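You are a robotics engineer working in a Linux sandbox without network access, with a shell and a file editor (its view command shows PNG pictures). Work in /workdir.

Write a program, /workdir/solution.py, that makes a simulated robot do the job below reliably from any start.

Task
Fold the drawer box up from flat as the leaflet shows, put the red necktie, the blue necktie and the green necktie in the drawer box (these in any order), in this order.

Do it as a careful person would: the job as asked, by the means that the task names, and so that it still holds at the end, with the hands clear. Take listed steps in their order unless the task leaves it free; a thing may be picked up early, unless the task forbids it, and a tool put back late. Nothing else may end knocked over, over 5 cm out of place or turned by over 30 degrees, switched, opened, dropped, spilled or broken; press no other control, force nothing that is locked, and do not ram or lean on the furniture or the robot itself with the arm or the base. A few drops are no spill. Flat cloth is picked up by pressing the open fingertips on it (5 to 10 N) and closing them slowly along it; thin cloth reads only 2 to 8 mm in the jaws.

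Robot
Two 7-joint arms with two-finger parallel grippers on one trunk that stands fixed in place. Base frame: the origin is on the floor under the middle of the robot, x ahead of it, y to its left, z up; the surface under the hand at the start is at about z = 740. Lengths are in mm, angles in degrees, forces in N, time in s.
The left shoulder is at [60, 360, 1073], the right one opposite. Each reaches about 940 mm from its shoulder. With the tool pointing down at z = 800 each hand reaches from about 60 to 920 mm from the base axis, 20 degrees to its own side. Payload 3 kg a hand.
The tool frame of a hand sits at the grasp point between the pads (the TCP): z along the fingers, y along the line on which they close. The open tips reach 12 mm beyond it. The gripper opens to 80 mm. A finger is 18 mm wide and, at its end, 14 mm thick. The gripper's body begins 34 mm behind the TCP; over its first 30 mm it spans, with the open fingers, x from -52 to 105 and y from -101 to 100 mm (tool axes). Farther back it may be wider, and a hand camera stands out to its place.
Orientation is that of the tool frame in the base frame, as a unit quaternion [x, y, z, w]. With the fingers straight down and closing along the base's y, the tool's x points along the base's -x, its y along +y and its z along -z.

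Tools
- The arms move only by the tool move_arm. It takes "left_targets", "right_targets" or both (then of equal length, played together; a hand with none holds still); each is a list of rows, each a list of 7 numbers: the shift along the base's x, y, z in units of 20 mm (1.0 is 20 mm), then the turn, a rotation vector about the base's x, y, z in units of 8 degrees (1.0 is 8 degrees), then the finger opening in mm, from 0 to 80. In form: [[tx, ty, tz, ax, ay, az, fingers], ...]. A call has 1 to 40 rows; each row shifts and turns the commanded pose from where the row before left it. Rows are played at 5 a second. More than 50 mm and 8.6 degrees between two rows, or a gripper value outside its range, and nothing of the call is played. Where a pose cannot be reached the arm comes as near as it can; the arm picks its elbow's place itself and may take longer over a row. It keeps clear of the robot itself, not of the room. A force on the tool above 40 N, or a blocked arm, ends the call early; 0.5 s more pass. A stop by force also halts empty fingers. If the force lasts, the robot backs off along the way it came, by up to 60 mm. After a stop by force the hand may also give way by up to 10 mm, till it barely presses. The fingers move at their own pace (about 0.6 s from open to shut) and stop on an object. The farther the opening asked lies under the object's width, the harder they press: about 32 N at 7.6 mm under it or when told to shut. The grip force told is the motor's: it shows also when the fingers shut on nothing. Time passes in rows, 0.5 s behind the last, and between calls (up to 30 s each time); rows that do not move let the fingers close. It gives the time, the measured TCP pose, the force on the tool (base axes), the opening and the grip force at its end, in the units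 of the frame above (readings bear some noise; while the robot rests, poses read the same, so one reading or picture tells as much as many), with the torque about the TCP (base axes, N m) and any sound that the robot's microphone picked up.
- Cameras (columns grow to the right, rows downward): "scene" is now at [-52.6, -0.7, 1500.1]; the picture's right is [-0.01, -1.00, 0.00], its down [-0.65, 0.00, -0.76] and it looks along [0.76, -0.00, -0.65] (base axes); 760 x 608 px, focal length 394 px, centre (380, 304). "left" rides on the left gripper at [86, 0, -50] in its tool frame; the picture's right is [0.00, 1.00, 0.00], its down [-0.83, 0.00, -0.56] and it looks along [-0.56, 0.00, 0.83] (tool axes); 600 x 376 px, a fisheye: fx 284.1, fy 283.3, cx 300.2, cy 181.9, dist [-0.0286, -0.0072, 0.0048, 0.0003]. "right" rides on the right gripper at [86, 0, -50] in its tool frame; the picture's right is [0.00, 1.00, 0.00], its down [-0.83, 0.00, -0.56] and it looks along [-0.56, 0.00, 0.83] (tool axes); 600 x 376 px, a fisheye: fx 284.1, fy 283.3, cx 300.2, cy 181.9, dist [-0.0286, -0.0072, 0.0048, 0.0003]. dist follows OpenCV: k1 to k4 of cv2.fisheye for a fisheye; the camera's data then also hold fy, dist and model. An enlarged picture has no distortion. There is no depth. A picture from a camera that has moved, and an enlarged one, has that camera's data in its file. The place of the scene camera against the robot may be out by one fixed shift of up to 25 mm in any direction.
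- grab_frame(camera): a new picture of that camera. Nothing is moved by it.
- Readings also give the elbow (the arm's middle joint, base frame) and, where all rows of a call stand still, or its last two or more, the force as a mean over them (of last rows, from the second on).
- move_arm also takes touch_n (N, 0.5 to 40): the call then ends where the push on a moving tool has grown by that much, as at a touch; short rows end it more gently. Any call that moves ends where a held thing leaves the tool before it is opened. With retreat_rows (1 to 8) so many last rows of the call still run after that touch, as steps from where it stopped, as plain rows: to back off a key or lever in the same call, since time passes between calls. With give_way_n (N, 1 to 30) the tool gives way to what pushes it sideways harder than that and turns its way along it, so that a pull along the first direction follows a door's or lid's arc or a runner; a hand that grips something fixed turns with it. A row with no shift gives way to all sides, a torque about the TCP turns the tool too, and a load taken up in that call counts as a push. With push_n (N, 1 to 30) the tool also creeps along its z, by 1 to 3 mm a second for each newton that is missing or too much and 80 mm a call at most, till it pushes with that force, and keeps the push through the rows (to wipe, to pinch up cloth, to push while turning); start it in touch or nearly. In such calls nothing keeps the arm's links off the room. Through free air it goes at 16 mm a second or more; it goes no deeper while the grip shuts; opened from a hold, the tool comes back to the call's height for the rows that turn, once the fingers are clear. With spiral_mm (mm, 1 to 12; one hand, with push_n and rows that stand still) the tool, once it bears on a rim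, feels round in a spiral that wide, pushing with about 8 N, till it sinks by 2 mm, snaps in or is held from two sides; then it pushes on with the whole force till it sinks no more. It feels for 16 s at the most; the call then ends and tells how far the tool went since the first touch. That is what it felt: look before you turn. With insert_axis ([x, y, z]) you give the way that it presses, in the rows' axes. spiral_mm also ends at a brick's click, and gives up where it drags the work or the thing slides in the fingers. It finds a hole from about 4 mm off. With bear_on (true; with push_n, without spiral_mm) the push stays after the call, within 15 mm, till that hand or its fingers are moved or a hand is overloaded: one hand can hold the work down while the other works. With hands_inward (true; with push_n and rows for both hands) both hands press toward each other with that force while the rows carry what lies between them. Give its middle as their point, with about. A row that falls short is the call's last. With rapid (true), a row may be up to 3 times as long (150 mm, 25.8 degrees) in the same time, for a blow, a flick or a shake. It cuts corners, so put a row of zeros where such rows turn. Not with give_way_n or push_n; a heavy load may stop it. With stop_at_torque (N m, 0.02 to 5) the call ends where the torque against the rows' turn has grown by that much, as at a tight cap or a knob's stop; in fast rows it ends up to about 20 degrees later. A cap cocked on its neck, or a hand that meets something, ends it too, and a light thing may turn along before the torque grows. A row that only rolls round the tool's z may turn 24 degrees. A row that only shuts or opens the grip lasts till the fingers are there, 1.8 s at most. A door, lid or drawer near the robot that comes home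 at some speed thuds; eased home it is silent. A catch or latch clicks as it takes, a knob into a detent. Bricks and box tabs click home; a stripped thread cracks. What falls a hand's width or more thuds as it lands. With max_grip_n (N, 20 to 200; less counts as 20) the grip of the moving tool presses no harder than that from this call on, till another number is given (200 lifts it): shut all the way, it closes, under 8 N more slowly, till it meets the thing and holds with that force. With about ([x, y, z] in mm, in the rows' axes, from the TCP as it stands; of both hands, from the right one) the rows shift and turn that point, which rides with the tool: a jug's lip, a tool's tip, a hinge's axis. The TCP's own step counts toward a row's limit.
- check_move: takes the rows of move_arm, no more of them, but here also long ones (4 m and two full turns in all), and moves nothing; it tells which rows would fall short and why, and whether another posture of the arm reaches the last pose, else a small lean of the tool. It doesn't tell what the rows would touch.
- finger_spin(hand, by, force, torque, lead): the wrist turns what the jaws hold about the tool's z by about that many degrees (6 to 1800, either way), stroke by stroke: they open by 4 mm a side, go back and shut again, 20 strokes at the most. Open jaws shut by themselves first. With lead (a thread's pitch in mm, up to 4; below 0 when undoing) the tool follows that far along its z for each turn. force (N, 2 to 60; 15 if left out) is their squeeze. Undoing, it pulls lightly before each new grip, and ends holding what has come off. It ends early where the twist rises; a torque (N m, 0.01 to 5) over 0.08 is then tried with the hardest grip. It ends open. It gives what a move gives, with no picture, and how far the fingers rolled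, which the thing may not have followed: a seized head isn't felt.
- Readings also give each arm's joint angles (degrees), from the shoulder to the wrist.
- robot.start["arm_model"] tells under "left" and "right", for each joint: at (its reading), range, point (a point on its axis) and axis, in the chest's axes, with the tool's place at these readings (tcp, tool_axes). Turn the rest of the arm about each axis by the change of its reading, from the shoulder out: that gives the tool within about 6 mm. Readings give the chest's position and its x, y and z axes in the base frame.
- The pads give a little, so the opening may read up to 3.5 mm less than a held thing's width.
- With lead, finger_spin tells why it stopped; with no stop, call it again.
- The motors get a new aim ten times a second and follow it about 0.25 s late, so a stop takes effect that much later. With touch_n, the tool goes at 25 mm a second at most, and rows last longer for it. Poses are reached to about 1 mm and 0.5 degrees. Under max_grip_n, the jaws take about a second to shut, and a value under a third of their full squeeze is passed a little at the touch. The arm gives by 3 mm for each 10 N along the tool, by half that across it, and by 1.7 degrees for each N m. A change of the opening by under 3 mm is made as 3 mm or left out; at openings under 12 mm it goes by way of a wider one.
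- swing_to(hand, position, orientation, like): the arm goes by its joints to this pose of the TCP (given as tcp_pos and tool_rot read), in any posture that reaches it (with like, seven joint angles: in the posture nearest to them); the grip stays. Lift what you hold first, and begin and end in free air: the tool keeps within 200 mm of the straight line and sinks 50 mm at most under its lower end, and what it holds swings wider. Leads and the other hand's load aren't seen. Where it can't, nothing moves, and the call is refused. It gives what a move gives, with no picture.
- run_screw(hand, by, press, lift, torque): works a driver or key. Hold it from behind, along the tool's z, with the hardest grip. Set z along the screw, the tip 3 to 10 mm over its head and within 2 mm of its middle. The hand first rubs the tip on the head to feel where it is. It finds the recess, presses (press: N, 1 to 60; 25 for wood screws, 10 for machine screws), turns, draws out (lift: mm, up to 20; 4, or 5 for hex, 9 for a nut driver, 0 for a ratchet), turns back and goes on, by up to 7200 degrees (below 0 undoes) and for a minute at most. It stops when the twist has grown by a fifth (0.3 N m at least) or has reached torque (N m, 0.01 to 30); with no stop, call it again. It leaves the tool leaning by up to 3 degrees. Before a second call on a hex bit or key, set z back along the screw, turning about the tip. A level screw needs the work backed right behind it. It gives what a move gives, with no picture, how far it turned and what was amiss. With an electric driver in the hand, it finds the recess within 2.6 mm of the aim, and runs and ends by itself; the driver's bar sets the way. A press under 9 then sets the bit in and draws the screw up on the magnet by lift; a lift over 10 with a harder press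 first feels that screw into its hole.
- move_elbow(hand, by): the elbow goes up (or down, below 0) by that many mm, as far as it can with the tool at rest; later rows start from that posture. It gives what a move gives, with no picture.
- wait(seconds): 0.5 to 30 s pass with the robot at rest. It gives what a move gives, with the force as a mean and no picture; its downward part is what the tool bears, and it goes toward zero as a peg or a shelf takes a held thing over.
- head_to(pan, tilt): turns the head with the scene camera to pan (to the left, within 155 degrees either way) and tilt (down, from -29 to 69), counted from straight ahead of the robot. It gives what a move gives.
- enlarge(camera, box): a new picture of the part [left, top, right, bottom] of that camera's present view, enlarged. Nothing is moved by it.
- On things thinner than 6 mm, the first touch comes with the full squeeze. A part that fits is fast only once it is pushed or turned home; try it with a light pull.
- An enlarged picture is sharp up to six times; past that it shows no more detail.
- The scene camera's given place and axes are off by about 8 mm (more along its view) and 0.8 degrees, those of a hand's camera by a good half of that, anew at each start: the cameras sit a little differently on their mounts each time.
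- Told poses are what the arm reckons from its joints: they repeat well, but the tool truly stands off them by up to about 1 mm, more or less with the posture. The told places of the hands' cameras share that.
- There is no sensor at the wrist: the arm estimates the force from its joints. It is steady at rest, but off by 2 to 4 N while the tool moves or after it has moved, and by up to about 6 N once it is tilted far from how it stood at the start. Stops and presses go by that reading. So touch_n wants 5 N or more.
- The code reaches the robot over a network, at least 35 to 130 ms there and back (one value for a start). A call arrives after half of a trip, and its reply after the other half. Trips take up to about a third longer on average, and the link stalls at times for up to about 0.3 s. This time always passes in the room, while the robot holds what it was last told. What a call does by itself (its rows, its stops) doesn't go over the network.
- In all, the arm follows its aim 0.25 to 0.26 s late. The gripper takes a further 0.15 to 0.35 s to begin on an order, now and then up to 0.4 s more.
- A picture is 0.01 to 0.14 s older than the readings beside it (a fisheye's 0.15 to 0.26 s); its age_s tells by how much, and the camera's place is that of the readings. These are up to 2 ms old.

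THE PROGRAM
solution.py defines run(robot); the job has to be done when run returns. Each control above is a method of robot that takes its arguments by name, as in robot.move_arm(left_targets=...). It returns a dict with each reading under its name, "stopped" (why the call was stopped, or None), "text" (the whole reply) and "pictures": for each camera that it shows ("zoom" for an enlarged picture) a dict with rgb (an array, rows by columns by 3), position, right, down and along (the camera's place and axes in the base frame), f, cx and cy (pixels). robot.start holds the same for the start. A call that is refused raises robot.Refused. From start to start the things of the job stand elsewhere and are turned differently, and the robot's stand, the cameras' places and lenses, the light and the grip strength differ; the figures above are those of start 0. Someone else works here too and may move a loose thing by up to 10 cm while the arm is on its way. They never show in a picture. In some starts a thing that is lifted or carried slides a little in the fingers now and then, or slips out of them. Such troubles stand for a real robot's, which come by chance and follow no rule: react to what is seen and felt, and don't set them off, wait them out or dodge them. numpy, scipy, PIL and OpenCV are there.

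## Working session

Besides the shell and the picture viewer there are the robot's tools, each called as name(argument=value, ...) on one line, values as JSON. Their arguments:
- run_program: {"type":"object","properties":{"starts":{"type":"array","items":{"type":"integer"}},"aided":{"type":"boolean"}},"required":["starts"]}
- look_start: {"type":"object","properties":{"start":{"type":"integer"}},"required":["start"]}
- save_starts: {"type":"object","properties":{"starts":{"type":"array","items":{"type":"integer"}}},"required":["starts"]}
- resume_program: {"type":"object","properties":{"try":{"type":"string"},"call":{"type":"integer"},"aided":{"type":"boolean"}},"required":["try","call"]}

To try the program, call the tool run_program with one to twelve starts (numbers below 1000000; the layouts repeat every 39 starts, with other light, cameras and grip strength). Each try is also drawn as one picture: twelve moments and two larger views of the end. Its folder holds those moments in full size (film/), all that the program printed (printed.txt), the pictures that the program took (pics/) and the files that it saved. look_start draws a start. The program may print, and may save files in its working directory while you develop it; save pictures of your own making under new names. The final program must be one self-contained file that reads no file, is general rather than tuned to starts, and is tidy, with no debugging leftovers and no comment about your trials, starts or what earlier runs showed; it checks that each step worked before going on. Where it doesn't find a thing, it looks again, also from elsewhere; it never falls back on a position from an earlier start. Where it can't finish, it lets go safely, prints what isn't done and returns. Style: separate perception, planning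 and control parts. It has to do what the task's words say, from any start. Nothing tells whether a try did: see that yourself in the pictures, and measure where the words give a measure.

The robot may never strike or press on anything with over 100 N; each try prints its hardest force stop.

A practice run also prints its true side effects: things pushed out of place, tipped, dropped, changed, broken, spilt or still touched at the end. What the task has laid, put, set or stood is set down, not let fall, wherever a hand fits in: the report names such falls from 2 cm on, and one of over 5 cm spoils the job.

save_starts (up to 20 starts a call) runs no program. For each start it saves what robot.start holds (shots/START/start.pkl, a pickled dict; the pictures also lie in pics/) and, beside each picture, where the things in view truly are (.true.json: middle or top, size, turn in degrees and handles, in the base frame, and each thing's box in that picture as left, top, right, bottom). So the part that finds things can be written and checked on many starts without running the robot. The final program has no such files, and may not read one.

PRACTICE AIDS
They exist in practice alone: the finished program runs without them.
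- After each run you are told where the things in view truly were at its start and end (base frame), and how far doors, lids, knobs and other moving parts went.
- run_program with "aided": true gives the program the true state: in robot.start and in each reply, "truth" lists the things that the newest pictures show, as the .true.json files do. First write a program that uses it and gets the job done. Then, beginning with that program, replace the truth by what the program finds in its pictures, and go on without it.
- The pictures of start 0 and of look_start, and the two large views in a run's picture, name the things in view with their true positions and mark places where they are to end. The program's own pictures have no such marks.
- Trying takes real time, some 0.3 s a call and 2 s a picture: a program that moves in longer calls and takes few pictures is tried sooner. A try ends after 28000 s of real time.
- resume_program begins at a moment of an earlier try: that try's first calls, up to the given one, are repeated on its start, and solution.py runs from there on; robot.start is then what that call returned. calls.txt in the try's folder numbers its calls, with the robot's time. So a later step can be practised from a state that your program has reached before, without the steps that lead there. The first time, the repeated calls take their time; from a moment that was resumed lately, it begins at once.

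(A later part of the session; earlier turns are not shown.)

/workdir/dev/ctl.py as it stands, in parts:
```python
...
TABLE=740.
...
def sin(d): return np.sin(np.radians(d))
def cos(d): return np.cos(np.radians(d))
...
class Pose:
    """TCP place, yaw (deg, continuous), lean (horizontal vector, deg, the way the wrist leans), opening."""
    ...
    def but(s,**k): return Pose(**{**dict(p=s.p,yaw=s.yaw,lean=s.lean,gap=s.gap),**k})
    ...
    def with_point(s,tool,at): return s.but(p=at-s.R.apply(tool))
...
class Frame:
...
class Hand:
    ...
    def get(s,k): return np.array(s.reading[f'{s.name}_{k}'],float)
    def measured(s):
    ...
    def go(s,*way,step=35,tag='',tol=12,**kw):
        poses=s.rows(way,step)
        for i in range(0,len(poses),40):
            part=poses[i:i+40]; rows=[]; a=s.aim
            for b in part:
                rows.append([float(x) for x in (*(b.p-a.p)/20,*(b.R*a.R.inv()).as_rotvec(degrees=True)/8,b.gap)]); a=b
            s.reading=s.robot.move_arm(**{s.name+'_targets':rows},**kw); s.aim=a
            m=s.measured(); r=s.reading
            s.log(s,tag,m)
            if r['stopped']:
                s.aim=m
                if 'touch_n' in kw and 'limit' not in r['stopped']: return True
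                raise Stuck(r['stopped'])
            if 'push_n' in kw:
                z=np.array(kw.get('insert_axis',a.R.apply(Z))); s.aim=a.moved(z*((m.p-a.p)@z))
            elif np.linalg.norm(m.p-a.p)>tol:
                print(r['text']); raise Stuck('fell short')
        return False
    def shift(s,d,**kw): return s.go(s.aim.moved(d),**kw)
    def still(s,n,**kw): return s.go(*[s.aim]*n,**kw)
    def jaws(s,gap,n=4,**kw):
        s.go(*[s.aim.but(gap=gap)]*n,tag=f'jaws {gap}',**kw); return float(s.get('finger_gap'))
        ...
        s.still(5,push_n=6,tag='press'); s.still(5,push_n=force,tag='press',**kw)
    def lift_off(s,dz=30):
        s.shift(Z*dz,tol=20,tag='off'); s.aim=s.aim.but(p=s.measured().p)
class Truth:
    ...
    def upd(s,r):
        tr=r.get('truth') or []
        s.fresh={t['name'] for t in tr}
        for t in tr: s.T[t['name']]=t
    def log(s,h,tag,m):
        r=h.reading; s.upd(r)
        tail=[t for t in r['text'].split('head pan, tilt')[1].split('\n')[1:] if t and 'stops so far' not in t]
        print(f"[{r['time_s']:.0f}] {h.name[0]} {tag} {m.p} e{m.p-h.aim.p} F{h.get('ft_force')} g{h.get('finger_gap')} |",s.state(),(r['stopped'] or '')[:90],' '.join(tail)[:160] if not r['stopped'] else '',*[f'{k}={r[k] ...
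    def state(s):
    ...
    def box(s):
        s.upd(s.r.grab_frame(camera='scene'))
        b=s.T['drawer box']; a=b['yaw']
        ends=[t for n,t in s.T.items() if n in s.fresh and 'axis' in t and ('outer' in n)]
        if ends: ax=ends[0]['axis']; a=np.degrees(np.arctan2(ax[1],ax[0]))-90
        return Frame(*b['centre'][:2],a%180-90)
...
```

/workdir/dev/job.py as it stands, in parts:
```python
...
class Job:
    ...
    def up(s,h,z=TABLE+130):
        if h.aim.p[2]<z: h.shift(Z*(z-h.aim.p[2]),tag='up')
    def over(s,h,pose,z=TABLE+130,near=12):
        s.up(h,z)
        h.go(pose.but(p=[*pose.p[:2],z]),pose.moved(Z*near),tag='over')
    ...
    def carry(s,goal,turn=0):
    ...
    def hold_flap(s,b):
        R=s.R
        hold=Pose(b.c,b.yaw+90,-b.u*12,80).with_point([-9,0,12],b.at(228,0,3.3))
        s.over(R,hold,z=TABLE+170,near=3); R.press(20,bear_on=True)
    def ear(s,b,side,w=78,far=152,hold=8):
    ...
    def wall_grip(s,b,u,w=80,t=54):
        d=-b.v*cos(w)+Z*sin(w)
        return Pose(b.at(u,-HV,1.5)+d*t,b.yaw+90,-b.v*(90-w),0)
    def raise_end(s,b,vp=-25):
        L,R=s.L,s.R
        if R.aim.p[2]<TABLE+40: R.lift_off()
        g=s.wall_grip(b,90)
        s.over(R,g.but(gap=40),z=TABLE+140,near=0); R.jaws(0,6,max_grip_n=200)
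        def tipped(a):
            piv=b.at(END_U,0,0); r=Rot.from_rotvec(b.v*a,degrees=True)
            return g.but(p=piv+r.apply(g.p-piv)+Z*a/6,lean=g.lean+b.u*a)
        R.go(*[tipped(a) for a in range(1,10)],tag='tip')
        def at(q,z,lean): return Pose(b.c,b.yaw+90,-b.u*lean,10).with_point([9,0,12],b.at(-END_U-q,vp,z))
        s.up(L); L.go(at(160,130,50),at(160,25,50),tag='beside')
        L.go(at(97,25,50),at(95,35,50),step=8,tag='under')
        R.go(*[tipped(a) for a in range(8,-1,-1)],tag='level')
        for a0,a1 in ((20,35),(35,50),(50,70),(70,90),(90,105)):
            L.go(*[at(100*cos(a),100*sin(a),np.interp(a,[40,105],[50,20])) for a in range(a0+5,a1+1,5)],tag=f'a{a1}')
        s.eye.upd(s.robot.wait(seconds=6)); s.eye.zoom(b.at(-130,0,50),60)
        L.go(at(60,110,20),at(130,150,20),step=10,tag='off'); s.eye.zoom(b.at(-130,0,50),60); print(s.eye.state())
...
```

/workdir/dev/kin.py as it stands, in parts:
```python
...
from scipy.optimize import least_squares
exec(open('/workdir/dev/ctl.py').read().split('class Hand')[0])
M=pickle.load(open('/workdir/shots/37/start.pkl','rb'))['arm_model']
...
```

```bash
cd /workdir && python - <<'EOF'
s=open('dev/job.py').read()
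s=s[:s.index('    def raise_end')]
s+='''    def raise_end(s,b,vp=-25,w=80):
        L,R=s.L,s.R
        if R.aim.p[2]<TABLE+40: R.lift_off()
        g=s.wall_grip(b,90,w)
        s.over(R,g.but(gap=40),z=TABLE+140,near=0); R.jaws(0,6,max_grip_n=200)
        R.go(g.but(p=g.p+Z*16+b.u*4,lean=g.lean+b.u*5),step=3,tag='tip')
        def at(q,z,lean): return Pose(b.c,b.yaw+90,-b.u*lean,10).with_point([9,0,12],b.at(-END_U-q,vp,z))
        s.up(L); L.go(at(160,130,50),at(160,18,50),tag='beside')
        L.go(at(112,18,50),at(95,35,50),step=8,tag='under')
        R.go(g,step=3,tag='level')
        L.go(*[at(100*cos(a),100*sin(a),np.interp(a,[40,105],[50,20])) for a in range(25,96,5)],tag='raise')
        s.eye.upd(s.robot.wait(seconds=6))
        L.go(at(60,110,20),at(130,150,20),step=10,tag='off')
        R.jaws(40); s.up(R)
    def hold_ears(s,b):
        R=s.R
        def at(z,gap): return Pose(b.at(EAR_U+1,0,z+12),b.yaw+90,gap=gap)
        s.over(R,at(70,80),z=TABLE+140,near=0)
        R.go(at(65,80),step=2,tag='on ears')
        for z,g in ((63,72),(61,64),(59,56),(57,50)): R.go(*[at(z,g)]*3,tag=f'draw {g}')
        R.still(5,push_n=16,bear_on=True,tag='bear')
    def roll_end(s,b,G=60,q1=3.5):
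        L,R=s.L,s.R
        def at(tool_y,q,z,lean,gap=G): return Pose(b.c,b.yaw,-b.u*lean,gap).with_point([0,tool_y,12],b.at(-END_U-q,0,z))
        up=lambda q,z,lean=45: at(-G/2-14,q,z,lean)
        lo=lambda z,lean,gap: at(gap/2,q1,z,lean,gap)
        L.go(up(140,150),up(115,90),up(90,82),tag='beside')
        L.go(*[up(114*cos(a),114*sin(a)) for a in range(45,91,5)],tag='upright')
        L.go(*[up(-3.5+56*cos(a),66+56*sin(a)) for a in (100,110,120,130)],lo(50,45,60),step=5,tag='over')
        for z,a,g in ((50,38,56),(50,32,52),(50,26,48),(50,19,44),(50,12,41),(48,5,38),(45,0,35),(40,0,31),(36,0,27),(33,0,21),(31,0,15)):
            L.go(*[lo(z,a,g)]*2,step=3,tag=f'lean {z} {a} {g}')
        L.jaws(0,6,max_grip_n=40); print(L.reading['text'][-200:])
'''
open('dev/job.py','w').write(s)
s=open('dev/ctl.py').read()
s=s.replace("""            if r['stopped']:
                s.aim=m
""","""            if r['stopped'] and 'held thing left' in r['stopped']:
                s.aim=m
                rest=poses[i:]; k=int(np.argmin([np.linalg.norm(p.p-m.p)+abs(p.yaw-m.yaw)+np.linalg.norm(p.lean-m.lean) for p in rest]))
                return s.go(*rest[k:],step=step,tag=tag+'+',tol=tol,**kw)
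            if r['stopped']:
                s.aim=m
""")
s=s.replace("(r['stopped'] or '')[:90]","(r['stopped'] or '')[28:70]")
open('dev/ctl.py','w').write(s)
EOF
cat > dev/m.py <<'EOF'
def run(robot):
    J=Job(robot,362,190); L,R=J.L,J.R
    R.lift_off(); J.up(R,TABLE+200); R.go(Pose([400,-250,1000],90))
    J.carry(Frame(480,190,0),180); b=J.eye.box()
    J.hold_flap(b); J.ear(b,-1,far=146); J.ear(b,1,far=146)
    J.raise_end(J.eye.box()); b=J.eye.box(); J.hold_ears(b); J.roll_end(J.eye.box())
EOF
cat dev/ctl.py dev/job.py dev/m.py > solution.py
```

```text
(no output)
```

resume_program(try="028_start37", call=83, aided=true)

```text
start 37: the program crashed; ended at 278 s after 40 calls; force stops 0; side effects: none; picture: runs/038_start37/film.png
truly, at the start (base frame, mm): drawer box middle [597.0, 146.0, 741.0], turned -87.0 degrees; necktie middle [628.0, -219.0, 776.0], turned -173.0 degrees; drawer box inside top [601.0, 146.0, 743.0], turned -87.0 degrees; necktie middle [537.0, -230.0, 776.0], turned -103.0 degrees; necktie middle [446.0, -240.0, 776.0], turned -33.0 degrees; necktie board middle [537.0, -230.0, 744.0], turned 97.0 degrees; drawer box leaflet middle [876.0, 241.0, 873.0], turned -77.0 degrees; drawer box left back ear middle [691.0, 308.0, 741.0], turned to 0.0 degrees (shut 90.0, open 0.0); drawer box back wall middle [700.0, 151.0, 741.0], turned to 0.0 degrees (shut 90.0, open 0.0); drawer box left outer wall middle [589.0, 306.0, 741.0], turned to 0.0 degrees (shut 90.0, open 0.0); drawer box left wall top middle [587.0, 340.0, 741.0], turned to 0.0 degrees (shut 90.0, open 0.0); drawer box right inner wall middle [608.0, -83.0, 741.0], turned to 0.0 degrees (shut 90.0, open 0.0); drawer box right front ear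 middle [503.0, -16.0, 741.0], turned to 0.0 degrees (shut 90.0, open 0.0); drawer box left inner wall middle [586.0, 375.0, 741.0], turned to 0.0 degrees (shut 90.0, open 0.0); drawer box right wall top middle [606.0, -49.0, 741.0], turned to 0.0 degrees (shut 90.0, open 0.0); drawer box left front ear middle [487.0, 298.0, 741.0], turned to 0.0 degrees (shut 90.0, open 0.0)
truly, at the end (base frame, mm): drawer box middle [478.0, 189.0, 741.0], turned -90.0 degrees; necktie middle [628.0, -219.0, 776.0], turned -173.0 degrees; drawer box inside top [482.0, 189.0, 743.0], turned -90.0 degrees; necktie middle [537.0, -230.0, 776.0], turned -103.0 degrees; necktie middle [446.0, -240.0, 776.0], turned -33.0 degrees; drawer box left back ear middle [524.0, 316.0, 778.0], turned to 85.6 degrees (shut 90.0, open 0.0); drawer box right front ear middle [432.0, 62.0, 778.0], turned to 85.6 degrees (shut 90.0, open 0.0); drawer box left front ear middle [431.0, 316.0, 778.0], turned to 85.7 degrees (shut 90.0, open 0.0); drawer box left outer wall middle [478.0, 349.0, 742.0], turned to 0.1 degrees (shut 90.0, open 0.0); drawer box right back ear middle [524.0, 62.0, 778.0], turned to 86.1 degrees (shut 90.0, open 0.0); drawer box right outer wall middle [478.0, 29.0, 742.0], turned to 0.0 degrees (shut 90.0, open 0.0); drawer box left wall top middle [478.0, 384.0, 742.0], turned to -0.1 degrees (shut 90.0, open 0.0); drawer box right wall top middle [478.0, -6.0, 742.0], turned to -0.2 degrees (shut 90.0, open 0.0); drawer box back wall middle [556.0, 189.0, 772.0], turned to 77.5 degrees (shut 90.0, open 0.0); drawer box right inner wall middle [478.0, -40.0, 742.0], turned to 0.2 degrees (shut 90.0, open 0.0); drawer box left inner wall middle [478.0, 418.0, 742.0], turned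 to 0.1 degrees (shut 90.0, open 0.0)
truly, parts that move: drawer box left back ear turns from 90 (shut) to 0 (open) degrees: 0 at the start, 0 to 144.6 on the way, 85.6 at the end; drawer box back wall turns from 90 (shut) to 0 (open) degrees: 0 at the start, 0 to 84.7 on the way, 77.5 at the end; drawer box left outer wall turns from 90 (shut) to 0 (open) degrees: 0 at the start, 0 to 0.2 on the way, 0.1 at the end; drawer box left wall top turns from 90 (shut) to 0 (open) degrees: 0 at the start, -0.2 to 0 on the way, -0.1 at the end; drawer box right inner wall turns from 90 (shut) to 0 (open) degrees: 0 at the start, 0 to 0.2 on the way, 0.2 at the end; drawer box right front ear turns from 90 (shut) to 0 (open) degrees: 0 at the start, 0 to 86.2 on the way, 85.6 at the end; drawer box left inner wall turns from 90 (shut) to 0 (open) degrees: 0 at the start, 0 to 0.2 on the way, 0.1 at the end; drawer box right wall top turns from 90 (shut) to 0 (open) degrees: 0 at the start, -0.2 to 0 on the way, -0.2 at the end
-1.6  0.2] F[-0.6 -0.7 -2.6] g30.0 | 478,189,742 y0 t0 bw78 fw78? lbe86 lfe86 rbe86 rfe86  
[276] r off [479.2 -48.1 777. ] e[ 0.2 -2.1 -9.5] F[-1.  -2.7 -0.9] g79.9 | 478,189,741 y0 t0 bw78 fw78? lbe86 lfe86 rbe86 rfe86  
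[277] r up [479.  -47.9 881.2] e[-0.2  0.2  1.2] F[-0.3 -0.4 -2.7] g79.9 | 478,189,741 y0 t0 bw78 fw78 lbe86 lfe86 rbe86 rfe86  
[278] r over [435.1  30.8 880.1] e[ 38.  -68.2  85.4] F[ 0.4 -2.7 -0.4] g40.0 | 478,189,741 y0 t0 bw78 fw78 lbe86 lfe86 rbe86 rfe86   right hand out of reach, approached as far as the arm can=row 3 (row 3: the arm would meet the other arm; short by 11.0 mm and 1.0 degrees)
time_s: 278.3
left_tcp_pos: [527.1, 308.4, 858.8]
left_tool_rot: [-0.042, 0.994, 0.003, -0.105]
left_ft_force: [-3.1, 0.8, -2.3]
left_ft_torque: [-0.09, -0.53, 0.04]
left_finger_gap: 30.0
left_finger_force: 0.1
left_joint angles: [80.1, 48.2, -75.0, 130.4, 54.4, 64.8, -26.7]
left_elbow: [181.0, 127.1, 1267.9]
right_tcp_pos: [435.1, 30.8, 880.1]
right_tool_rot: [-0.704, 0.707, -0.072, -0.006]
right_ft_force: [0.4, -2.7, -0.4]
right_ft_torque: [0.29, 0.16, -0.02]
right_finger_gap: 40.0
right_finger_force: 0.1
right_joint angles: [14.5, 19.7, 33.1, 127.0, -29.4, 41.0, -20.5]
right_elbow: [215.2, -273.0, 1346.8]
right hand out of reach, approached as far as the arm can: row 3 (row 3: the arm would meet the other arm; short by 11.0 mm and 1.0 degrees)
right joints allow a turn about the tool's z of: [0.0, -210.0]
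chest position: [-0.1, -0.0, 1073.0]
chest axes: [[1.0, 0.0001, -0.0001], [-0.0001, 1.0, 0.0], [0.0001, 0.0, 1.0]]
head pan, tilt: [-6.5, 49.6]
Traceback (most recent call last):
  File "solution.py", line 207, in run
    J.raise_end(J.eye.box()); b=J.eye.box(); J.hold_ears(b); J.roll_end(J.eye.box())
    ~~~~~~~~~~~^^^^^^^^^^^^^
  File "solution.py", line 174, in raise_end
    s.over(R,g.but(gap=40),z=TABLE+140,near=0); R.jaws(0,6,max_grip_n=200)
    ~~~~~~^^^^^^^^^^^^^^^^^^^^^^^^^^^^^^^^^^^^
  File "solution.py", line 108, in over
    h.go(pose.but(p=[*pose.p[:2],z]),pose.moved(Z*near),tag='over')
    ~~~~^^^^^^^^^^^^^^^^^^^^^^^^^^^^^^^^^^^^^^^^^^^^^^^^^^^^^^^^^^^
  File "solution.py", line 65, in go
    print(r['text']); raise Stuck('fell short')
                      ^^^^^^^^^^^^^^^^^^^^^^^^^
<run_path>.Stuck: fell short
```

```bash
cd /workdir && tail -7 runs/038_start37/calls.txt; python - <<'EOF'
s=open('dev/ctl.py').read()
s=s.replace("""    def lift_off(s,dz=30):""","""    def raise_elbow(s):
        if abs(s.get('joint angles')[2])>20:
            s.reading=s.robot.move_elbow(hand=s.name,by=200); s.log(s,'elbow',s.measured())
    def lift_off(s,dz=30):""")
s=s.replace("""g{h.get('finger_gap')} |""","""g{h.get('finger_gap')} q3={h.get('joint angles')[2]:.0f} q7={h.get('joint angles')[6]:.0f}|""")
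open('dev/ctl.py','w').write(s)
s=open('dev/job.py').read()
s=s.replace("""h.shift(Z*(z-h.aim.p[2]),tag='up')
""","""h.shift(Z*(z-h.aim.p[2]),tag='up')
        h.raise_elbow()
""")
open('dev/job.py','w').write(s)
EOF
cat > dev/m.py <<'EOF'
def run(robot):
    J=Job(robot,362,190); L,R=J.L,J.R
    J.up(L)
    J.raise_end(J.eye.box()); b=J.eye.box(); J.hold_ears(b); J.roll_end(J.eye.box())
EOF
cat dev/ctl.py dev/job.py dev/m.py > solution.py
```

```text
117 271.3 s move_arm
118 273.2 s move_arm
119 274.9 s move_arm
120 275.0 s grab_frame
121 275.9 s move_arm
122 277.0 s move_arm
123 278.3 s move_arm
```

resume_program(try="038_start37", call=122, aided=true)

```text
start 37: the program ran to its end; ended at 350 s after 43 calls; force stops 0; side effects: tie box right front ear is still touched; tie box right back ear is still touched; tie box left side is still touched; tie box left inner is still touched; picture: runs/039_start37/film.png
truly, at the start (base frame, mm): drawer box middle [597.0, 146.0, 741.0], turned -87.0 degrees; necktie middle [628.0, -219.0, 776.0], turned -173.0 degrees; drawer box inside top [601.0, 146.0, 743.0], turned -87.0 degrees; necktie middle [537.0, -230.0, 776.0], turned -103.0 degrees; necktie middle [446.0, -240.0, 776.0], turned -33.0 degrees; necktie board middle [537.0, -230.0, 744.0], turned 97.0 degrees; drawer box leaflet middle [876.0, 241.0, 873.0], turned -77.0 degrees; drawer box left back ear middle [691.0, 308.0, 741.0], turned to 0.0 degrees (shut 90.0, open 0.0); drawer box back wall middle [700.0, 151.0, 741.0], turned to 0.0 degrees (shut 90.0, open 0.0); drawer box left outer wall middle [589.0, 306.0, 741.0], turned to 0.0 degrees (shut 90.0, open 0.0); drawer box left wall top middle [587.0, 340.0, 741.0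], turned to 0.0 degrees (shut 90.0, open 0.0); drawer box right inner wall middle [608.0, -83.0, 741.0], turned to 0.0 degrees (shut 90.0, open 0.0); drawer box right front ear middle [503.0, -16.0, 741.0], turned to 0.0 degrees (shut 90.0, open 0.0); drawer box left inner wall middle [586.0, 375.0, 741.0], turned to 0.0 degrees (shut 90.0, open 0.0); drawer box right wall top middle [606.0, -49.0, 741.0], turned to 0.0 degrees (shut 90.0, open 0.0); drawer box left front ear middle [487.0, 298.0, 741.0], turned to 0.0 degrees (shut 90.0, open 0.0)
truly, at the end (base frame, mm): drawer box middle [478.0, 190.0, 741.0], turned -89.0 degrees; necktie middle [628.0, -219.0, 776.0], turned -173.0 degrees; drawer box inside top [482.0, 190.0, 743.0], turned -89.0 degrees; necktie middle [537.0, -230.0, 776.0], turned -103.0 degrees; necktie middle [446.0, -240.0, 776.0], turned -33.0 degrees; drawer box left inner wall middle [477.0, 303.0, 775.0], turned to 67.2 degrees (shut 90.0, open 0.0); drawer box left outer wall middle [477.0, 319.0, 773.0], turned to 89.1 degrees (shut 90.0, open 0.0); drawer box left wall top middle [477.0, 316.0, 804.0], turned to 94.9 degrees (shut 90.0, open 0.0); drawer box left front ear middle [437.0, 315.0, 773.0], turned to 89.6 degrees (shut 90.0, open 0.0); drawer box left back ear middle [518.0, 316.0, 774.0], turned to 89.5 degrees (shut 90.0, open 0.0); drawer box right back ear middle [520.0, 64.0, 774.0], turned to 87.2 degrees (shut 90.0, open 0.0); drawer box right front ear middle [439.0, 62.0, 773.0], turned to 85.8 degrees (shut 90.0, open 0.0); drawer box right outer wall middle [480.0, 30.0, 742.0], turned to 0.7 degrees (shut 90.0, open 0.0); drawer box right wall top middle [480.0, -5.0, 742.0], turned to 1.0 degrees (shut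 90.0, open 0.0); drawer box right inner wall middle [480.0, -39.0, 744.0], turned to 0.8 degrees (shut 90.0, open 0.0); drawer box front wall middle [405.0, 189.0, 773.0], turned to 88.0 degrees (shut 90.0, open 0.0)
truly, parts that move: drawer box left back ear turns from 90 (shut) to 0 (open) degrees: 0 at the start, 0 to 144.6 on the way, 89.5 at the end; drawer box back wall turns from 90 (shut) to 0 (open) degrees: 0 at the start, 0 to 86.4 on the way, 86.4 at the end; drawer box left outer wall turns from 90 (shut) to 0 (open) degrees: 0 at the start, 0 to 90.7 on the way, 89.1 at the end; drawer box left wall top turns from 90 (shut) to 0 (open) degrees: 0 at the start, -0.2 to 98.8 on the way, 94.9 at the end; drawer box right inner wall turns from 90 (shut) to 0 (open) degrees: 0 at the start, 0 to 0.8 on the way, 0.8 at the end; drawer box right front ear turns from 90 (shut) to 0 (open) degrees: 0 at the start, 0 to 86.6 on the way, 85.8 at the end; drawer box left inner wall turns from 90 (shut) to 0 (open) degrees: 0 at the start, 0 to 67.2 on the way, 67.2 at the end; drawer box right wall top turns from 90 (shut) to 0 (open) degrees: 0 at the start, -0.2 to 1 on the way, 1 at the end
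3 q3=-27 q7=-65| 478,190,742 y0 t0 bw86 fw88? lbe90 lfe90 liw2 low89 lwt3 rbe87 rfe85  
[335] l over [476.1 309.4 820. ] e[-0.7  0.4  0.3] F[-2.6  5.   0.3] g59.9 q3=-23 q7=-65| 478,190,742 y1 t0 bw86? fw88 lbe90 lfe90 liw12 low90 lwt45 rbe88 rfe87  
[336] l lean 50 38 56 [475.9 307.2 817.9] e[-0.9  0.2  1.2] F[-1.9  1.5  2.2] g56.2 q3=-22 q7=-61| 478,190,741 y1 t0 bw86? fw88 lbe90 lfe90 liw12 low90 lwt54 rbe88 rfe86  
[338] l lean 50 32 52 [475.6 306.  814. ] e[-1.2 -0.   0. ] F[-1.3 -0.3  3.2] g52.5 q3=-22 q7=-58| 478,190,741 y1 t0 bw86? fw88 lbe90 lfe90 liw12 low90 lwt64 rbe88 rfe86  
[339] l lean 50 26 48 [475.9 305.6 812.1] e[-0.9  0.2  0.8] F[0.4 0.4 2.7] g48.1 q3=-21 q7=-53| 478,190,741 y1 t0 bw86? fw88 lbe89 lfe90 liw11 low88 lwt74 rbe88 rfe86  
[340] l lean 50 19 44 [475.6 304.8 809.4] e[-1.3  0.   0.9] F[-0.6  1.   2.2] g44.8 q3=-22 q7=-45| 478,190,741 y1 t0 bw86? fw88 lbe89 lfe89 liw11 low87 lwt85 rbe88 rfe86  
[341] l lean 50 12 41 [475.6 304.  806.7] e[-1.3 -0.1  0.7] F[-2.7  0.9  3.5] g40.7 q3=-23 q7=-35| 478,190,741 y1 t0 bw86? fw88 lbe89 lfe89 liw10 low88 lwt94 rbe88 rfe86  
[342] l lean 48 5 38 [476.  303.2 802.7] e[-0.9 -0.6  1.1] F[-4.2  0.   2.5] g37.7 q3=-27 q7=-23| 478,190,741 y1 t0 bw86? fw88 lbe89 lfe90 liw17 low88 lwt99 rbe88 rfe86  
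[344] l lean 45 0 35 [476.2 303.8 798.8] e[-0.7 -0.4  1.8] F[-0.6  1.2  4.8] g35.1 q3=-33 q7=-17| 478,190,741 y1 t0 bw86? fw88 lbe90 lfe90 liw28 low88 lwt99 rbe88 rfe86  
[345] l lean 40 0 31 [476.5 305.1 793.3] e[-0.3 -1.1  1.3] F[-2.4 -1.1  3.5] g31.4 q3=-31 q7=-18| 478,190,741 y1 t0 bw86? fw88 lbe90 lfe90 liw40 low89 lwt98 rbe88 rfe86  
[346] l lean 36 0 27 [476.4 307.4 789. ] e[-0.4 -0.8  1. ] F[-1.  -2.9  4.3] g26.3 q3=-30 q7=-19| 478,190,741 y1 t0 bw86? fw88 lbe90 lfe90 liw52 low89 lwt98 rbe88 rfe86  
[347] l lean 33 0 21 [476.5 309.9 786.4] e[-0.3 -1.3  1.4] F[-1.6 -1.5  3. ] g21.5 q3=-30 q7=-20| 478,190,741 y1 t0 bw86? fw88 lbe90 lfe90 liw61 low89 lwt98 rbe88 rfe86  
[349] l lean 31 0 15 [476.4 310.8 785.2] e[-0.4 -3.4  2.2] F[ 0.4 -6.4  2.9] g20.0 q3=-29 q7=-22| 478,190,741 y1 t0 bw86? fw88 lbe90 lfe90 liw64 low89 lwt97 rbe87 rfe86  
[350] l jaws 0 [476.3 311.1 785.2] e[-0.5 -3.1  2.2] F[ 0.  -6.   2.4] g19.2 q3=-28 q7=-22| 478,190,741 y1 t0 bw86? fw88 lbe90 lfe90 liw67 low89 lwt95 rbe87 rfe86  
ints allow a turn about the tool's z of: [260.0, -160.0]
chest position: [-0.4, -0.2, 1073.0]
chest axes: [[1.0, 0.0, 0.0003], [0.0, 1.0, 0.0002], [-0.0003, -0.0002, 1.0]]
head pan, tilt: [-6.5, 49.6]
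```

```bash
cd /workdir && head -22 runs/039_start37/printed.txt | cut -c1-210
```

```text
[278] l up [527.  308.1 869.4] e[-0.1 -0.3 -0.6] F[-3.5 -0.6 -3.2] g30.0 q3=-77 q7=-26| 478,189,741 y0 t0 bw78 lbe86 lfe86 rbe86 rfe86  
[279] l elbow [527.  308.3 869.9] e[-0.1 -0.1 -0.1] F[-1.9 -0.2 -0.1] g30.0 q3=-46 q7=-3| 478,189,741 y0 t0 bw78 lbe86 lfe86 rbe86 rfe86   left hand out of reach, approached as far as the arm can=row 1
[280] r elbow [478.9 -47.6 880.5] e[-0.1  0.2 -0.6] F[ 0.8 -1.9 -1.9] g79.9 q3=31 q7=-32| 478,189,741 y0 t0 bw78 lbe86 lfe86 rbe86 rfe86   right hand out of reach, approached as far as the arm can=row 1
[282] r over [397.4  99.4 794.4] e[ 0.3  0.4 -0.3] F[-1.4 -0.7 -0.3] g40.0 q3=24 q7=0| 478,189,741 y0 t0 bw78 fw78 lbe86 lfe86 rbe86 rfe86  
[285] r jaws 0 [397.4  99.3 794.6] e[ 0.3  0.3 -0.1] F[0.4 0.1 0.8] g3.0 q3=24 q7=0| 478,189,742 y0 t0 bw77 fw80 lbe86 lfe86 rbe86 rfe86  
[287] r tip [396.8  95.  810.6] e[-0.3  0.  -0.1] F[ 0.2 -2.2 -1.9] g3.0 q3=24 q7=-0| 477,190,761 y1 t6 bw77 fw76 lbe86 lfe86 rbe86 rfe86 row2  
[288] l elbow [526.9 308.5 869.8] e[-0.2  0.1 -0.2] F[ 2.   1.7 -2.8] g30.0 q3=-30 q7=2| 477,190,760 y1 t6 bw77 fw76 lbe86 lfe86 rbe86 rfe86 row3   left hand out of reach, approached as far as the arm can=row 1
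[293] l beside [452.7 492.1 760.1] e[-0.3 -0.1  1.3] F[-2.4  2.5 -1.2] g9.6 q3=-33 q7=8| 477,190,760 y1 t6 bw77 fw76 lbe86? lfe86 rbe86 rfe86 row3  
[295] l under [452.9 427.8 776.8] e[-0.1  0.6  1. ] F[-1.8  5.1 -1.9] g9.6 q3=-31 q7=12| 478,189,760 y0 t6 bw77? fw76 lbe86 lfe86 liw4 low7 lwt4 rbe86 rfe86 row2  
[297] r level [397.2  99.3 795.4] e[0.1 0.3 0.7] F[ 0.1 -1.4 -0.6] g3.0 q3=24 q7=0| 478,189,742 y0 t0 bw77? fw80 lbe86 lfe86 liw7 low18 lwt8 rbe86 rfe86  
[301] l raise [452.7 321.9 848.4] e[-0.3  0.2  1.6] F[-1.2  3.4 -1.9] g9.6 q3=-27 q7=45| 478,189,741 y0 t0 bw77? fw80 lbe92 lfe92 liw7 low91 lwt8 rbe86 rfe86  
[311] l off [452.9 460.2 898.3] e[-0.1  0.4  0.1] F[-1.4  0.9 -0.2] g9.6 q3=-38 q7=49| 478,190,741 y0 t0 bw77 fw80 lbe92? lfe86 low50 rbe86 rfe86  
[313] r jaws 40 [397.4  99.1 794.6] e[ 0.3  0.1 -0.1] F[ 1.1 -1.3  0.4] g40.0 q3=24 q7=0| 478,190,741 y0 t0 bw77 fw78 lbe92? lfe86 low49 rbe86 rfe86  
[314] r up [397.2  98.9 869.4] e[ 0.1 -0.1 -0.6] F[-0.5 -0.3  0.8] g40.0 q3=31 q7=-8| 478,190,741 y0 t0 bw77? fw78 lbe86 lfe86 low49 rbe86 rfe86  
[315] r elbow [397.1  99.4 869.5] e[-0.   0.4 -0.5] F[ 2.4 -1.8  0.1] g40.0 q3=20 q7=-13| 478,190,741 y0 t0 bw77? fw78 lbe86 lfe86 low49 rbe86 rfe86   right hand out of reach, approached as far as the arm can=r
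[316] r up [396.8  99.4 879.1] e[-0.3  0.4 -0.9] F[-0.2 -1.2 -1. ] g40.0 q3=21 q7=-14| 478,190,741 y0 t0 bw77? fw78 lbe86 lfe86 low49 rbe86 rfe86  
[317] r elbow [397.1  99.3 879. ] e[-0.   0.3 -1. ] F[ 0.1 -1.  -0.9] g40.0 q3=21 q7=-14| 478,190,741 y0 t0 bw77? fw78 lbe86 lfe86 low49 rbe86 rfe86   right hand out of reach, approached as far as the arm can=r
[318] r over [478.7  64.6 822. ] e[-0.6  0.6  0. ] F[-0.3 -1.9  0.9] g79.9 q3=22 q7=-32| 478,190,741 y0 t0 bw77 fw78 lbe86? lfe86 low49 rbe86 rfe86  
[320] r on ears [479.8  64.4 819.5] e[0.5 0.4 2.5] F[ 0.5 -3.   5.1] g79.5 q3=21 q7=-32| 478,190,741 y0 t0 bw77 fw78 lbe86? lfe86 low49 rbe86 rfe85  
[321] r draw 72 [480.4  64.9 818.7] e[1.1 0.9 3.7] F[-1.5  0.5  6.5] g71.0 q3=21 q7=-32| 478,190,741 y0 t0 bw79 fw79 lbe86? lfe86 low49 rbe87 rfe85  
[322] r draw 64 [479.8  64.8 816.7] e[0.5 0.8 3.7] F[-0.9 -1.7  7.3] g63.3 q3=21 q7=-32| 478,190,741 y0 t0 bw81 fw82 lbe86? lfe86 low49 rbe86 rfe85  
[323] r draw 56 [480.   64.5 815.3] e[0.7 0.5 4.3] F[-0.9 -3.   8.6] g55.5 q3=21 q7=-32| 478,190,741 y0 t0 bw84 fw85 lbe86? lfe86 low49 rbe86 rfe85  
```

```bash
cd /workdir && tail -4 runs/039_start37/calls.txt; cat > dev/m.py <<'EOF'
def run(robot):
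    J=Job(robot,362,190); L,R=J.L,J.R; b=Frame(478,190,0.7)
    L.aim.gap=0
    robot.grab_frame(camera='left'); robot.grab_frame(camera='right')
    p=L.aim
    for a in (3,6,9,12,6,0):
        L.go(*[p.but(lean=p.lean-b.u*a).with_point([0,9,12],p.p+p.R.apply([0,9,12]))]*3,tag=f'shear {a}')
        print([l for l in L.reading['text'].split('\n') if 'ound' in l or 'lick' in l or 'finger_force' in l])
    for k in range(4): L.shift(-Z*3,tag='down'); print([l for l in L.reading['text'].split('\n') if 'ound' in l or 'lick' in l])
EOF
cat dev/ctl.py dev/job.py dev/m.py > solution.py
```

```text
162 345.8 s move_arm
163 346.9 s move_arm
164 348.6 s move_arm
165 350.4 s move_arm
```

resume_program(try="039_start37", call=165, aided=true)

```text
start 37: the program ran to its end; ended at 361 s after 12 calls; force stops 0; side effects: tie box right front ear is still touched; tie box right back ear is still touched; tie box left side is still touched; tie box left inner is still touched; picture: runs/040_start37/film.png
truly, at the start (base frame, mm): drawer box middle [597.0, 146.0, 741.0], turned -87.0 degrees; necktie middle [628.0, -219.0, 776.0], turned -173.0 degrees; drawer box inside top [601.0, 146.0, 743.0], turned -87.0 degrees; necktie middle [537.0, -230.0, 776.0], turned -103.0 degrees; necktie middle [446.0, -240.0, 776.0], turned -33.0 degrees; necktie board middle [537.0, -230.0, 744.0], turned 97.0 degrees; drawer box leaflet middle [876.0, 241.0, 873.0], turned -77.0 degrees; drawer box left back ear middle [691.0, 308.0, 741.0], turned to 0.0 degrees (shut 90.0, open 0.0); drawer box back wall middle [700.0, 151.0, 741.0], turned to 0.0 degrees (shut 90.0, open 0.0); drawer box left outer wall middle [589.0, 306.0, 741.0], turned to 0.0 degrees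 (shut 90.0, open 0.0); drawer box left wall top middle [587.0, 340.0, 741.0], turned to 0.0 degrees (shut 90.0, open 0.0); drawer box right inner wall middle [608.0, -83.0, 741.0], turned to 0.0 degrees (shut 90.0, open 0.0); drawer box right front ear middle [503.0, -16.0, 741.0], turned to 0.0 degrees (shut 90.0, open 0.0); drawer box left inner wall middle [586.0, 375.0, 741.0], turned to 0.0 degrees (shut 90.0, open 0.0); drawer box right wall top middle [606.0, -49.0, 741.0], turned to 0.0 degrees (shut 90.0, open 0.0); drawer box left front ear middle [487.0, 298.0, 741.0], turned to 0.0 degrees (shut 90.0, open 0.0)
truly, at the end (base frame, mm): drawer box middle [478.0, 190.0, 741.0], turned -89.0 degrees; necktie middle [628.0, -219.0, 776.0], turned -173.0 degrees; drawer box inside top [482.0, 190.0, 743.0], turned -89.0 degrees; necktie middle [537.0, -230.0, 776.0], turned -103.0 degrees; necktie middle [446.0, -240.0, 776.0], turned -33.0 degrees; drawer box left inner wall middle [477.0, 308.0, 776.0], turned to 100.4 degrees (shut 90.0, open 0.0); drawer box left outer wall middle [477.0, 319.0, 773.0], turned to 90.3 degrees (shut 90.0, open 0.0); drawer box left wall top middle [477.0, 315.0, 806.0], turned to 71.8 degrees (shut 90.0, open 0.0); drawer box left front ear middle [437.0, 315.0, 773.0], turned to 89.9 degrees (shut 90.0, open 0.0); drawer box left back ear middle [518.0, 316.0, 774.0], turned to 89.9 degrees (shut 90.0, open 0.0); drawer box right back ear middle [520.0, 64.0, 774.0], turned to 86.6 degrees (shut 90.0, open 0.0); drawer box right front ear middle [439.0, 62.0, 773.0], turned to 85.1 degrees (shut 90.0, open 0.0); drawer box right outer wall middle [480.0, 30.0, 742.0], turned to 0.7 degrees (shut 90.0, open 0.0); drawer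 box right wall top middle [480.0, -4.0, 742.0], turned to 1.0 degrees (shut 90.0, open 0.0); drawer box right inner wall middle [480.0, -39.0, 744.0], turned to 0.8 degrees (shut 90.0, open 0.0); drawer box front wall middle [406.0, 190.0, 773.0], turned to 88.2 degrees (shut 90.0, open 0.0)
truly, parts that move: drawer box left back ear turns from 90 (shut) to 0 (open) degrees: 0 at the start, 0 to 91.8 on the way, 89.9 at the end; drawer box back wall turns from 90 (shut) to 0 (open) degrees: 0 at the start, 0 to 86.7 on the way, 86.7 at the end; drawer box left outer wall turns from 90 (shut) to 0 (open) degrees: 0 at the start, 0 to 90.7 on the way, 90.3 at the end; drawer box left wall top turns from 90 (shut) to 0 (open) degrees: 0 at the start, -0.1 to 98.8 on the way, 71.8 at the end; drawer box right inner wall turns from 90 (shut) to 0 (open) degrees: 0 at the start, 0 to 0.8 on the way, 0.8 at the end; drawer box right front ear turns from 90 (shut) to 0 (open) degrees: 0 at the start, 0 to 86.6 on the way, 85.1 at the end; drawer box left inner wall turns from 90 (shut) to 0 (open) degrees: 0 at the start, 0 to 100.4 on the way, 100.4 at the end; drawer box right wall top turns from 90 (shut) to 0 (open) degrees: 0 at the start, -0.2 to 1 on the way, 1 at the end
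[352] l shear 3 [476.2 312.4 785.5] e[ 0.1  0.7 -0.1] F[-2.2 -5.3  5.7] g17.4 q3=-26 q7=-26| 478,190,741 y1 t0 fw88 lbe90 lfe90 liw76 low89 lwt89 rbe87 rfe85  
['left_finger_force: 18.9', 'right_finger_force: 0.0']
[353] l shear 6 [476.3 313.6 785.8] e[ 0.2  1.2 -0.3] F[-3.9 -2.6  5.4] g16.3 q3=-22 q7=-31| 478,190,741 y1 t0 fw88 lbe90 lfe90 liw83 low89 lwt84 rbe87 rfe85  
['left_finger_force: 15.2', 'right_finger_force: 0.0']
[354] l shear 9 [476.4 314.6 785.7] e[ 0.3  1.5 -0.7] F[-3.  -0.9  3.4] g15.2 q3=-20 q7=-36| 478,190,741 y1 t0 fw88 lbe90 lfe90 liw87 low89 lwt81 rbe87 rfe85  
['left_finger_force: 23.6', 'right_finger_force: 0.1']
[356] l shear 12 [476.5 315.3 785.8] e[ 0.4  1.5 -1. ] F[-1.4 -2.6  1.9] g14.4 q3=-19 q7=-40| 478,190,741 y1 t0 fw88 lbe90 lfe90 liw94 low89 lwt77 rbe87 rfe85  
['left_finger_force: 23.5', 'right_finger_force: 0.0']
[357] l shear 6 [476.4 314.7 786.1] e[0.3 2.3 0. ] F[-2.8 -2.8  5. ] g13.7 q3=-22 q7=-31| 478,190,741 y1 t0 fw88 lbe90 lfe90 liw94 low89 lwt77 rbe87 rfe85  
['left_finger_force: 24.0', 'right_finger_force: 0.0']
[358] l shear 0 [476.4 313.  786.1] e[0.3 1.9 0.9] F[-1.3 -1.   8.3] g13.7 q3=-28 q7=-21| 478,190,741 y1 t0 fw88 lbe90 lfe90 liw98 low90 lwt73 rbe87 rfe85  
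['left_finger_force: 24.0', 'right_finger_force: 0.0']
[359] l down [476.4 313.  786.1] e[0.3 1.9 3.9] F[-3.8 -1.3 16.8] g13.7 q3=-28 q7=-21| 478,190,741 y1 t0 fw88 lbe90 lfe90 liw98 low90 lwt73 rbe87 rfe85  
[]
[360] l down [476.4 313.  786.1] e[0.3 1.9 6.9] F[-6.3 -0.7 26.4] g13.3 q3=-28 q7=-21| 478,190,741 y1 t0 fw88 lbe90 lfe90 liw98 low90 lwt73 rbe87 rfe85  
[]
[360] l down [476.4 313.1 785.9] e[0.3 2.  9.7] F[-8.2 -0.1 35.2] g13.3 q3=-27 q7=-21| 478,190,741 y1 t0 fw88 lbe90 lfe90 liw99 low90 lwt73 rbe87 rfe85  
[]
[361] l down [477.1 313.1 783.2] e[ 1.  2. 10.] F[-5.   0.4 36.4] g13.3 q3=-26 q7=-22| 478,190,741 y1 t0 fw88 lbe90 lfe90 liw100 low90 lwt72 rbe87 rfe85  
[]
```

```bash
cd /workdir && tail -12 runs/040_start37/calls.txt | head -8; python - <<'EOF'
s=open('dev/ctl.py').read()
s=s.replace("""*[f'{k}={r[k]}' for k in r if 'sound' in k or 'reach' in k or 'hear' in k]""","""*[f'{k}={r[k]}'[:120] for k in r if ('sound' in k or 'reach' in k or 'hear' in k or 'micro' in k) and tag!='elbow']""")
s=s.replace(""" q3={h.get('joint angles')[2]:.0f} q7={h.get('joint angles')[6]:.0f}|""","""/{h.get('finger_force'):.0f} q3={h.get('joint angles')[2]:.0f}|""")
open('dev/ctl.py','w').write(s)
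EOF
cat > dev/m.py <<'EOF'
def run(robot):
    J=Job(robot,362,190); L,R=J.L,J.R; b=Frame(478,190,0.7)
    L.aim.gap=0
    p=L.aim.but(lean=[0,0,0])
    for a in (8,14,20,10,0,-8,-14,0):
        L.go(*[p.but(lean=p.lean-b.u*a).with_point([0,7,12],p.p+p.R.apply([0,7,12]))]*3,tag=f'shear {a}')
    L.jaws(30); print(L.reading['text'][-300:]); L.shift(Z*60)
EOF
cat dev/ctl.py dev/job.py dev/m.py > solution.py
```

```text
166 350.4 s grab_frame
167 350.5 s grab_frame
168 351.7 s move_arm
169 352.9 s move_arm
170 354.5 s move_arm
171 355.7 s move_arm
172 356.8 s move_arm
173 358.0 s move_arm
```

resume_program(try="040_start37", call=173, aided=true)

```text
start 37: the program ran to its end; ended at 372 s after 10 calls; force stops 0; side effects: tie box right front ear is still touched; tie box right back ear is still touched; picture: runs/041_start37/film.png
truly, at the start (base frame, mm): drawer box middle [597.0, 146.0, 741.0], turned -87.0 degrees; necktie middle [628.0, -219.0, 776.0], turned -173.0 degrees; drawer box inside top [601.0, 146.0, 743.0], turned -87.0 degrees; necktie middle [537.0, -230.0, 776.0], turned -103.0 degrees; necktie middle [446.0, -240.0, 776.0], turned -33.0 degrees; necktie board middle [537.0, -230.0, 744.0], turned 97.0 degrees; drawer box leaflet middle [876.0, 241.0, 873.0], turned -77.0 degrees; drawer box left back ear middle [691.0, 308.0, 741.0], turned to 0.0 degrees (shut 90.0, open 0.0); drawer box back wall middle [700.0, 151.0, 741.0], turned to 0.0 degrees (shut 90.0, open 0.0); drawer box left outer wall middle [589.0, 306.0, 741.0], turned to 0.0 degrees (shut 90.0, open 0.0); drawer box left wall top middle [587.0, 340.0, 741.0], turned to 0.0 degrees (shut 90.0, open 0.0); drawer box right inner wall middle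 [608.0, -83.0, 741.0], turned to 0.0 degrees (shut 90.0, open 0.0); drawer box right front ear middle [503.0, -16.0, 741.0], turned to 0.0 degrees (shut 90.0, open 0.0); drawer box left inner wall middle [586.0, 375.0, 741.0], turned to 0.0 degrees (shut 90.0, open 0.0); drawer box right wall top middle [606.0, -49.0, 741.0], turned to 0.0 degrees (shut 90.0, open 0.0); drawer box left front ear middle [487.0, 298.0, 741.0], turned to 0.0 degrees (shut 90.0, open 0.0)
truly, at the end (base frame, mm): drawer box middle [478.0, 189.0, 741.0], turned -89.0 degrees; necktie middle [628.0, -219.0, 776.0], turned -173.0 degrees; drawer box inside top [482.0, 189.0, 743.0], turned -89.0 degrees; necktie middle [537.0, -230.0, 776.0], turned -103.0 degrees; necktie middle [446.0, -240.0, 776.0], turned -33.0 degrees; drawer box left wall top middle [476.0, 315.0, 805.0], turned to 81.5 degrees (shut 90.0, open 0.0); drawer box right back ear middle [520.0, 64.0, 773.0], turned to 87.4 degrees (shut 90.0, open 0.0); drawer box right front ear middle [440.0, 62.0, 772.0], turned to 86.6 degrees (shut 90.0, open 0.0); drawer box left inner wall middle [476.0, 311.0, 774.0], turned to 97.8 degrees (shut 90.0, open 0.0); drawer box left outer wall middle [476.0, 318.0, 773.0], turned to 89.6 degrees (shut 90.0, open 0.0); drawer box right outer wall middle [480.0, 29.0, 742.0], turned to 0.5 degrees (shut 90.0, open 0.0); drawer box left back ear middle [516.0, 315.0, 773.0], turned to 89.6 degrees (shut 90.0, open 0.0); drawer box left front ear middle [437.0, 314.0, 772.0], turned to 89.6 degrees (shut 90.0, open 0.0); drawer box right wall top middle [480.0, -5.0, 742.0], turned to 1.0 degrees (shut 90.0, open 0.0); drawer box right inner wall middle [481.0, -40.0, 743.0], turned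 to 0.7 degrees (shut 90.0, open 0.0); drawer box back wall middle [550.0, 190.0, 773.0], turned to 87.9 degrees (shut 90.0, open 0.0)
truly, parts that move: drawer box left back ear turns from 90 (shut) to 0 (open) degrees: 0 at the start, 0 to 90 on the way, 89.6 at the end; drawer box back wall turns from 90 (shut) to 0 (open) degrees: 0 at the start, 0 to 87.9 on the way, 87.9 at the end; drawer box left outer wall turns from 90 (shut) to 0 (open) degrees: 0 at the start, 0 to 90.4 on the way, 89.6 at the end; drawer box left wall top turns from 90 (shut) to 0 (open) degrees: 0 at the start, 0 to 94.9 on the way, 81.5 at the end; drawer box right inner wall turns from 90 (shut) to 0 (open) degrees: 0 at the start, 0 to 0.8 on the way, 0.7 at the end; drawer box right front ear turns from 90 (shut) to 0 (open) degrees: 0 at the start, 0 to 86.6 on the way, 86.6 at the end; drawer box left inner wall turns from 90 (shut) to 0 (open) degrees: 0 at the start, 0 to 109.6 on the way, 97.8 at the end; drawer box right wall top turns from 90 (shut) to 0 (open) degrees: 0 at the start, 0 to 1 on the way, 1 at the end
[360] l shear 8 [476.5 315.6 786.2] e[ 0.2  0.7 -0.8] F[-3.8 -1.1  5.3] g11.1/24 q3=-20| 478,190,741 y1 t0 fw88 lbe90 lfe90 liw108 low90 lwt70 rbe86 rfe85  
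[361] l shear 14 [476.5 316.2 785.6] e[ 0.2 -0.1 -1.8] F[-2.4 -3.3  1.6] g12.6/24 q3=-16| 478,190,741 y1 t0 fw88 lbe90 lfe90 liw108 low90 lwt72 rbe86 rfe85  
[362] l shear 20 [476.2 316.7 785.1] e[-0.  -1.  -2.7] F[-3.8 -4.2  4.9] g14.8/24 q3=-14| 478,191,741 y1 t0 fw88 lbe90 lfe90 liw110 low90 lwt70 rbe86 rfe85  
[363] l shear 10 [476.4 316.1 784.4] e[ 0.1  0.7 -2.7] F[ 0.  -2.4  2.2] g11.5/24 q3=-17| 478,191,741 y1 t0 fw88 lbe90 lfe90 liw99 low90 lwt81 rbe86 rfe85  heard: click, click heard=click, click
[365] l shear 0 [476.  315.5 784. ] e[-0.3  2.3 -2.1] F[0.5 2.4 3.8] g9.6/22 q3=-27| 478,191,741 y1 t0 fw88 lbe90 lfe90 liw99 low90 lwt81 rbe86 rfe85  
[366] l shear -8 [475.5 315.1 783.3] e[-0.8  3.5 -1.7] F[-1.1  9.6  4.7] g11.1/24 q3=-37| 478,190,741 y1 t0 fw88 lbe90 lfe90 liw99 low90 lwt82 rbe86 rfe85  
[367] l shear -14 [475.4 314.4 782.8] e[-0.9  3.9 -1.3] F[-3.   7.4  7. ] g13.3/24 q3=-44| 478,190,741 y1 t0 fw89 lbe90 lfe90 liw99 low90 lwt82 rbe87 rfe86  
[369] l shear 0 [475.8 314.2 782.9] e[-0.5  1.  -3.2] F[-0.1  1.6 -1. ] g9.6/24 q3=-25| 478,189,742 y1 t0 fw89 lbe90 lfe90 liw99 low90 lwt82 rbe87 rfe86  
[371] l jaws 30 [476.1 313.8 783.3] e[-0.2  0.6 -2.8] F[-0.3  0.8 -1.9] g30.3/0 q3=-25| 478,189,741 y1 t0 fw89 lbe90 lfe90 liw98 low90 lwt82 rbe87 rfe87  
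t angles: [24.5, 33.5, 20.5, 115.9, -20.9, 33.4, -31.2]
right_elbow: [265.9, -235.1, 1293.9]
left joints allow a turn about the tool's z of: [260.0, -160.0]
chest position: [-0.4, -0.1, 1073.0]
chest axes: [[1.0, 0.0, 0.0003], [0.0, 1.0, 0.0001], [-0.0003, -0.0001, 1.0]]
head pan, tilt: [-6.5, 49.6]
[372] l  [476.7 313.6 842.4] e[ 0.4  0.4 -3.7] F[-0.8  0.  -0.6] g30.3/0 q3=-40| 478,189,741 y1 t0 bw88 fw89? lbe90 lfe90 liw98 low90 lwt82 rbe87 rfe87
```

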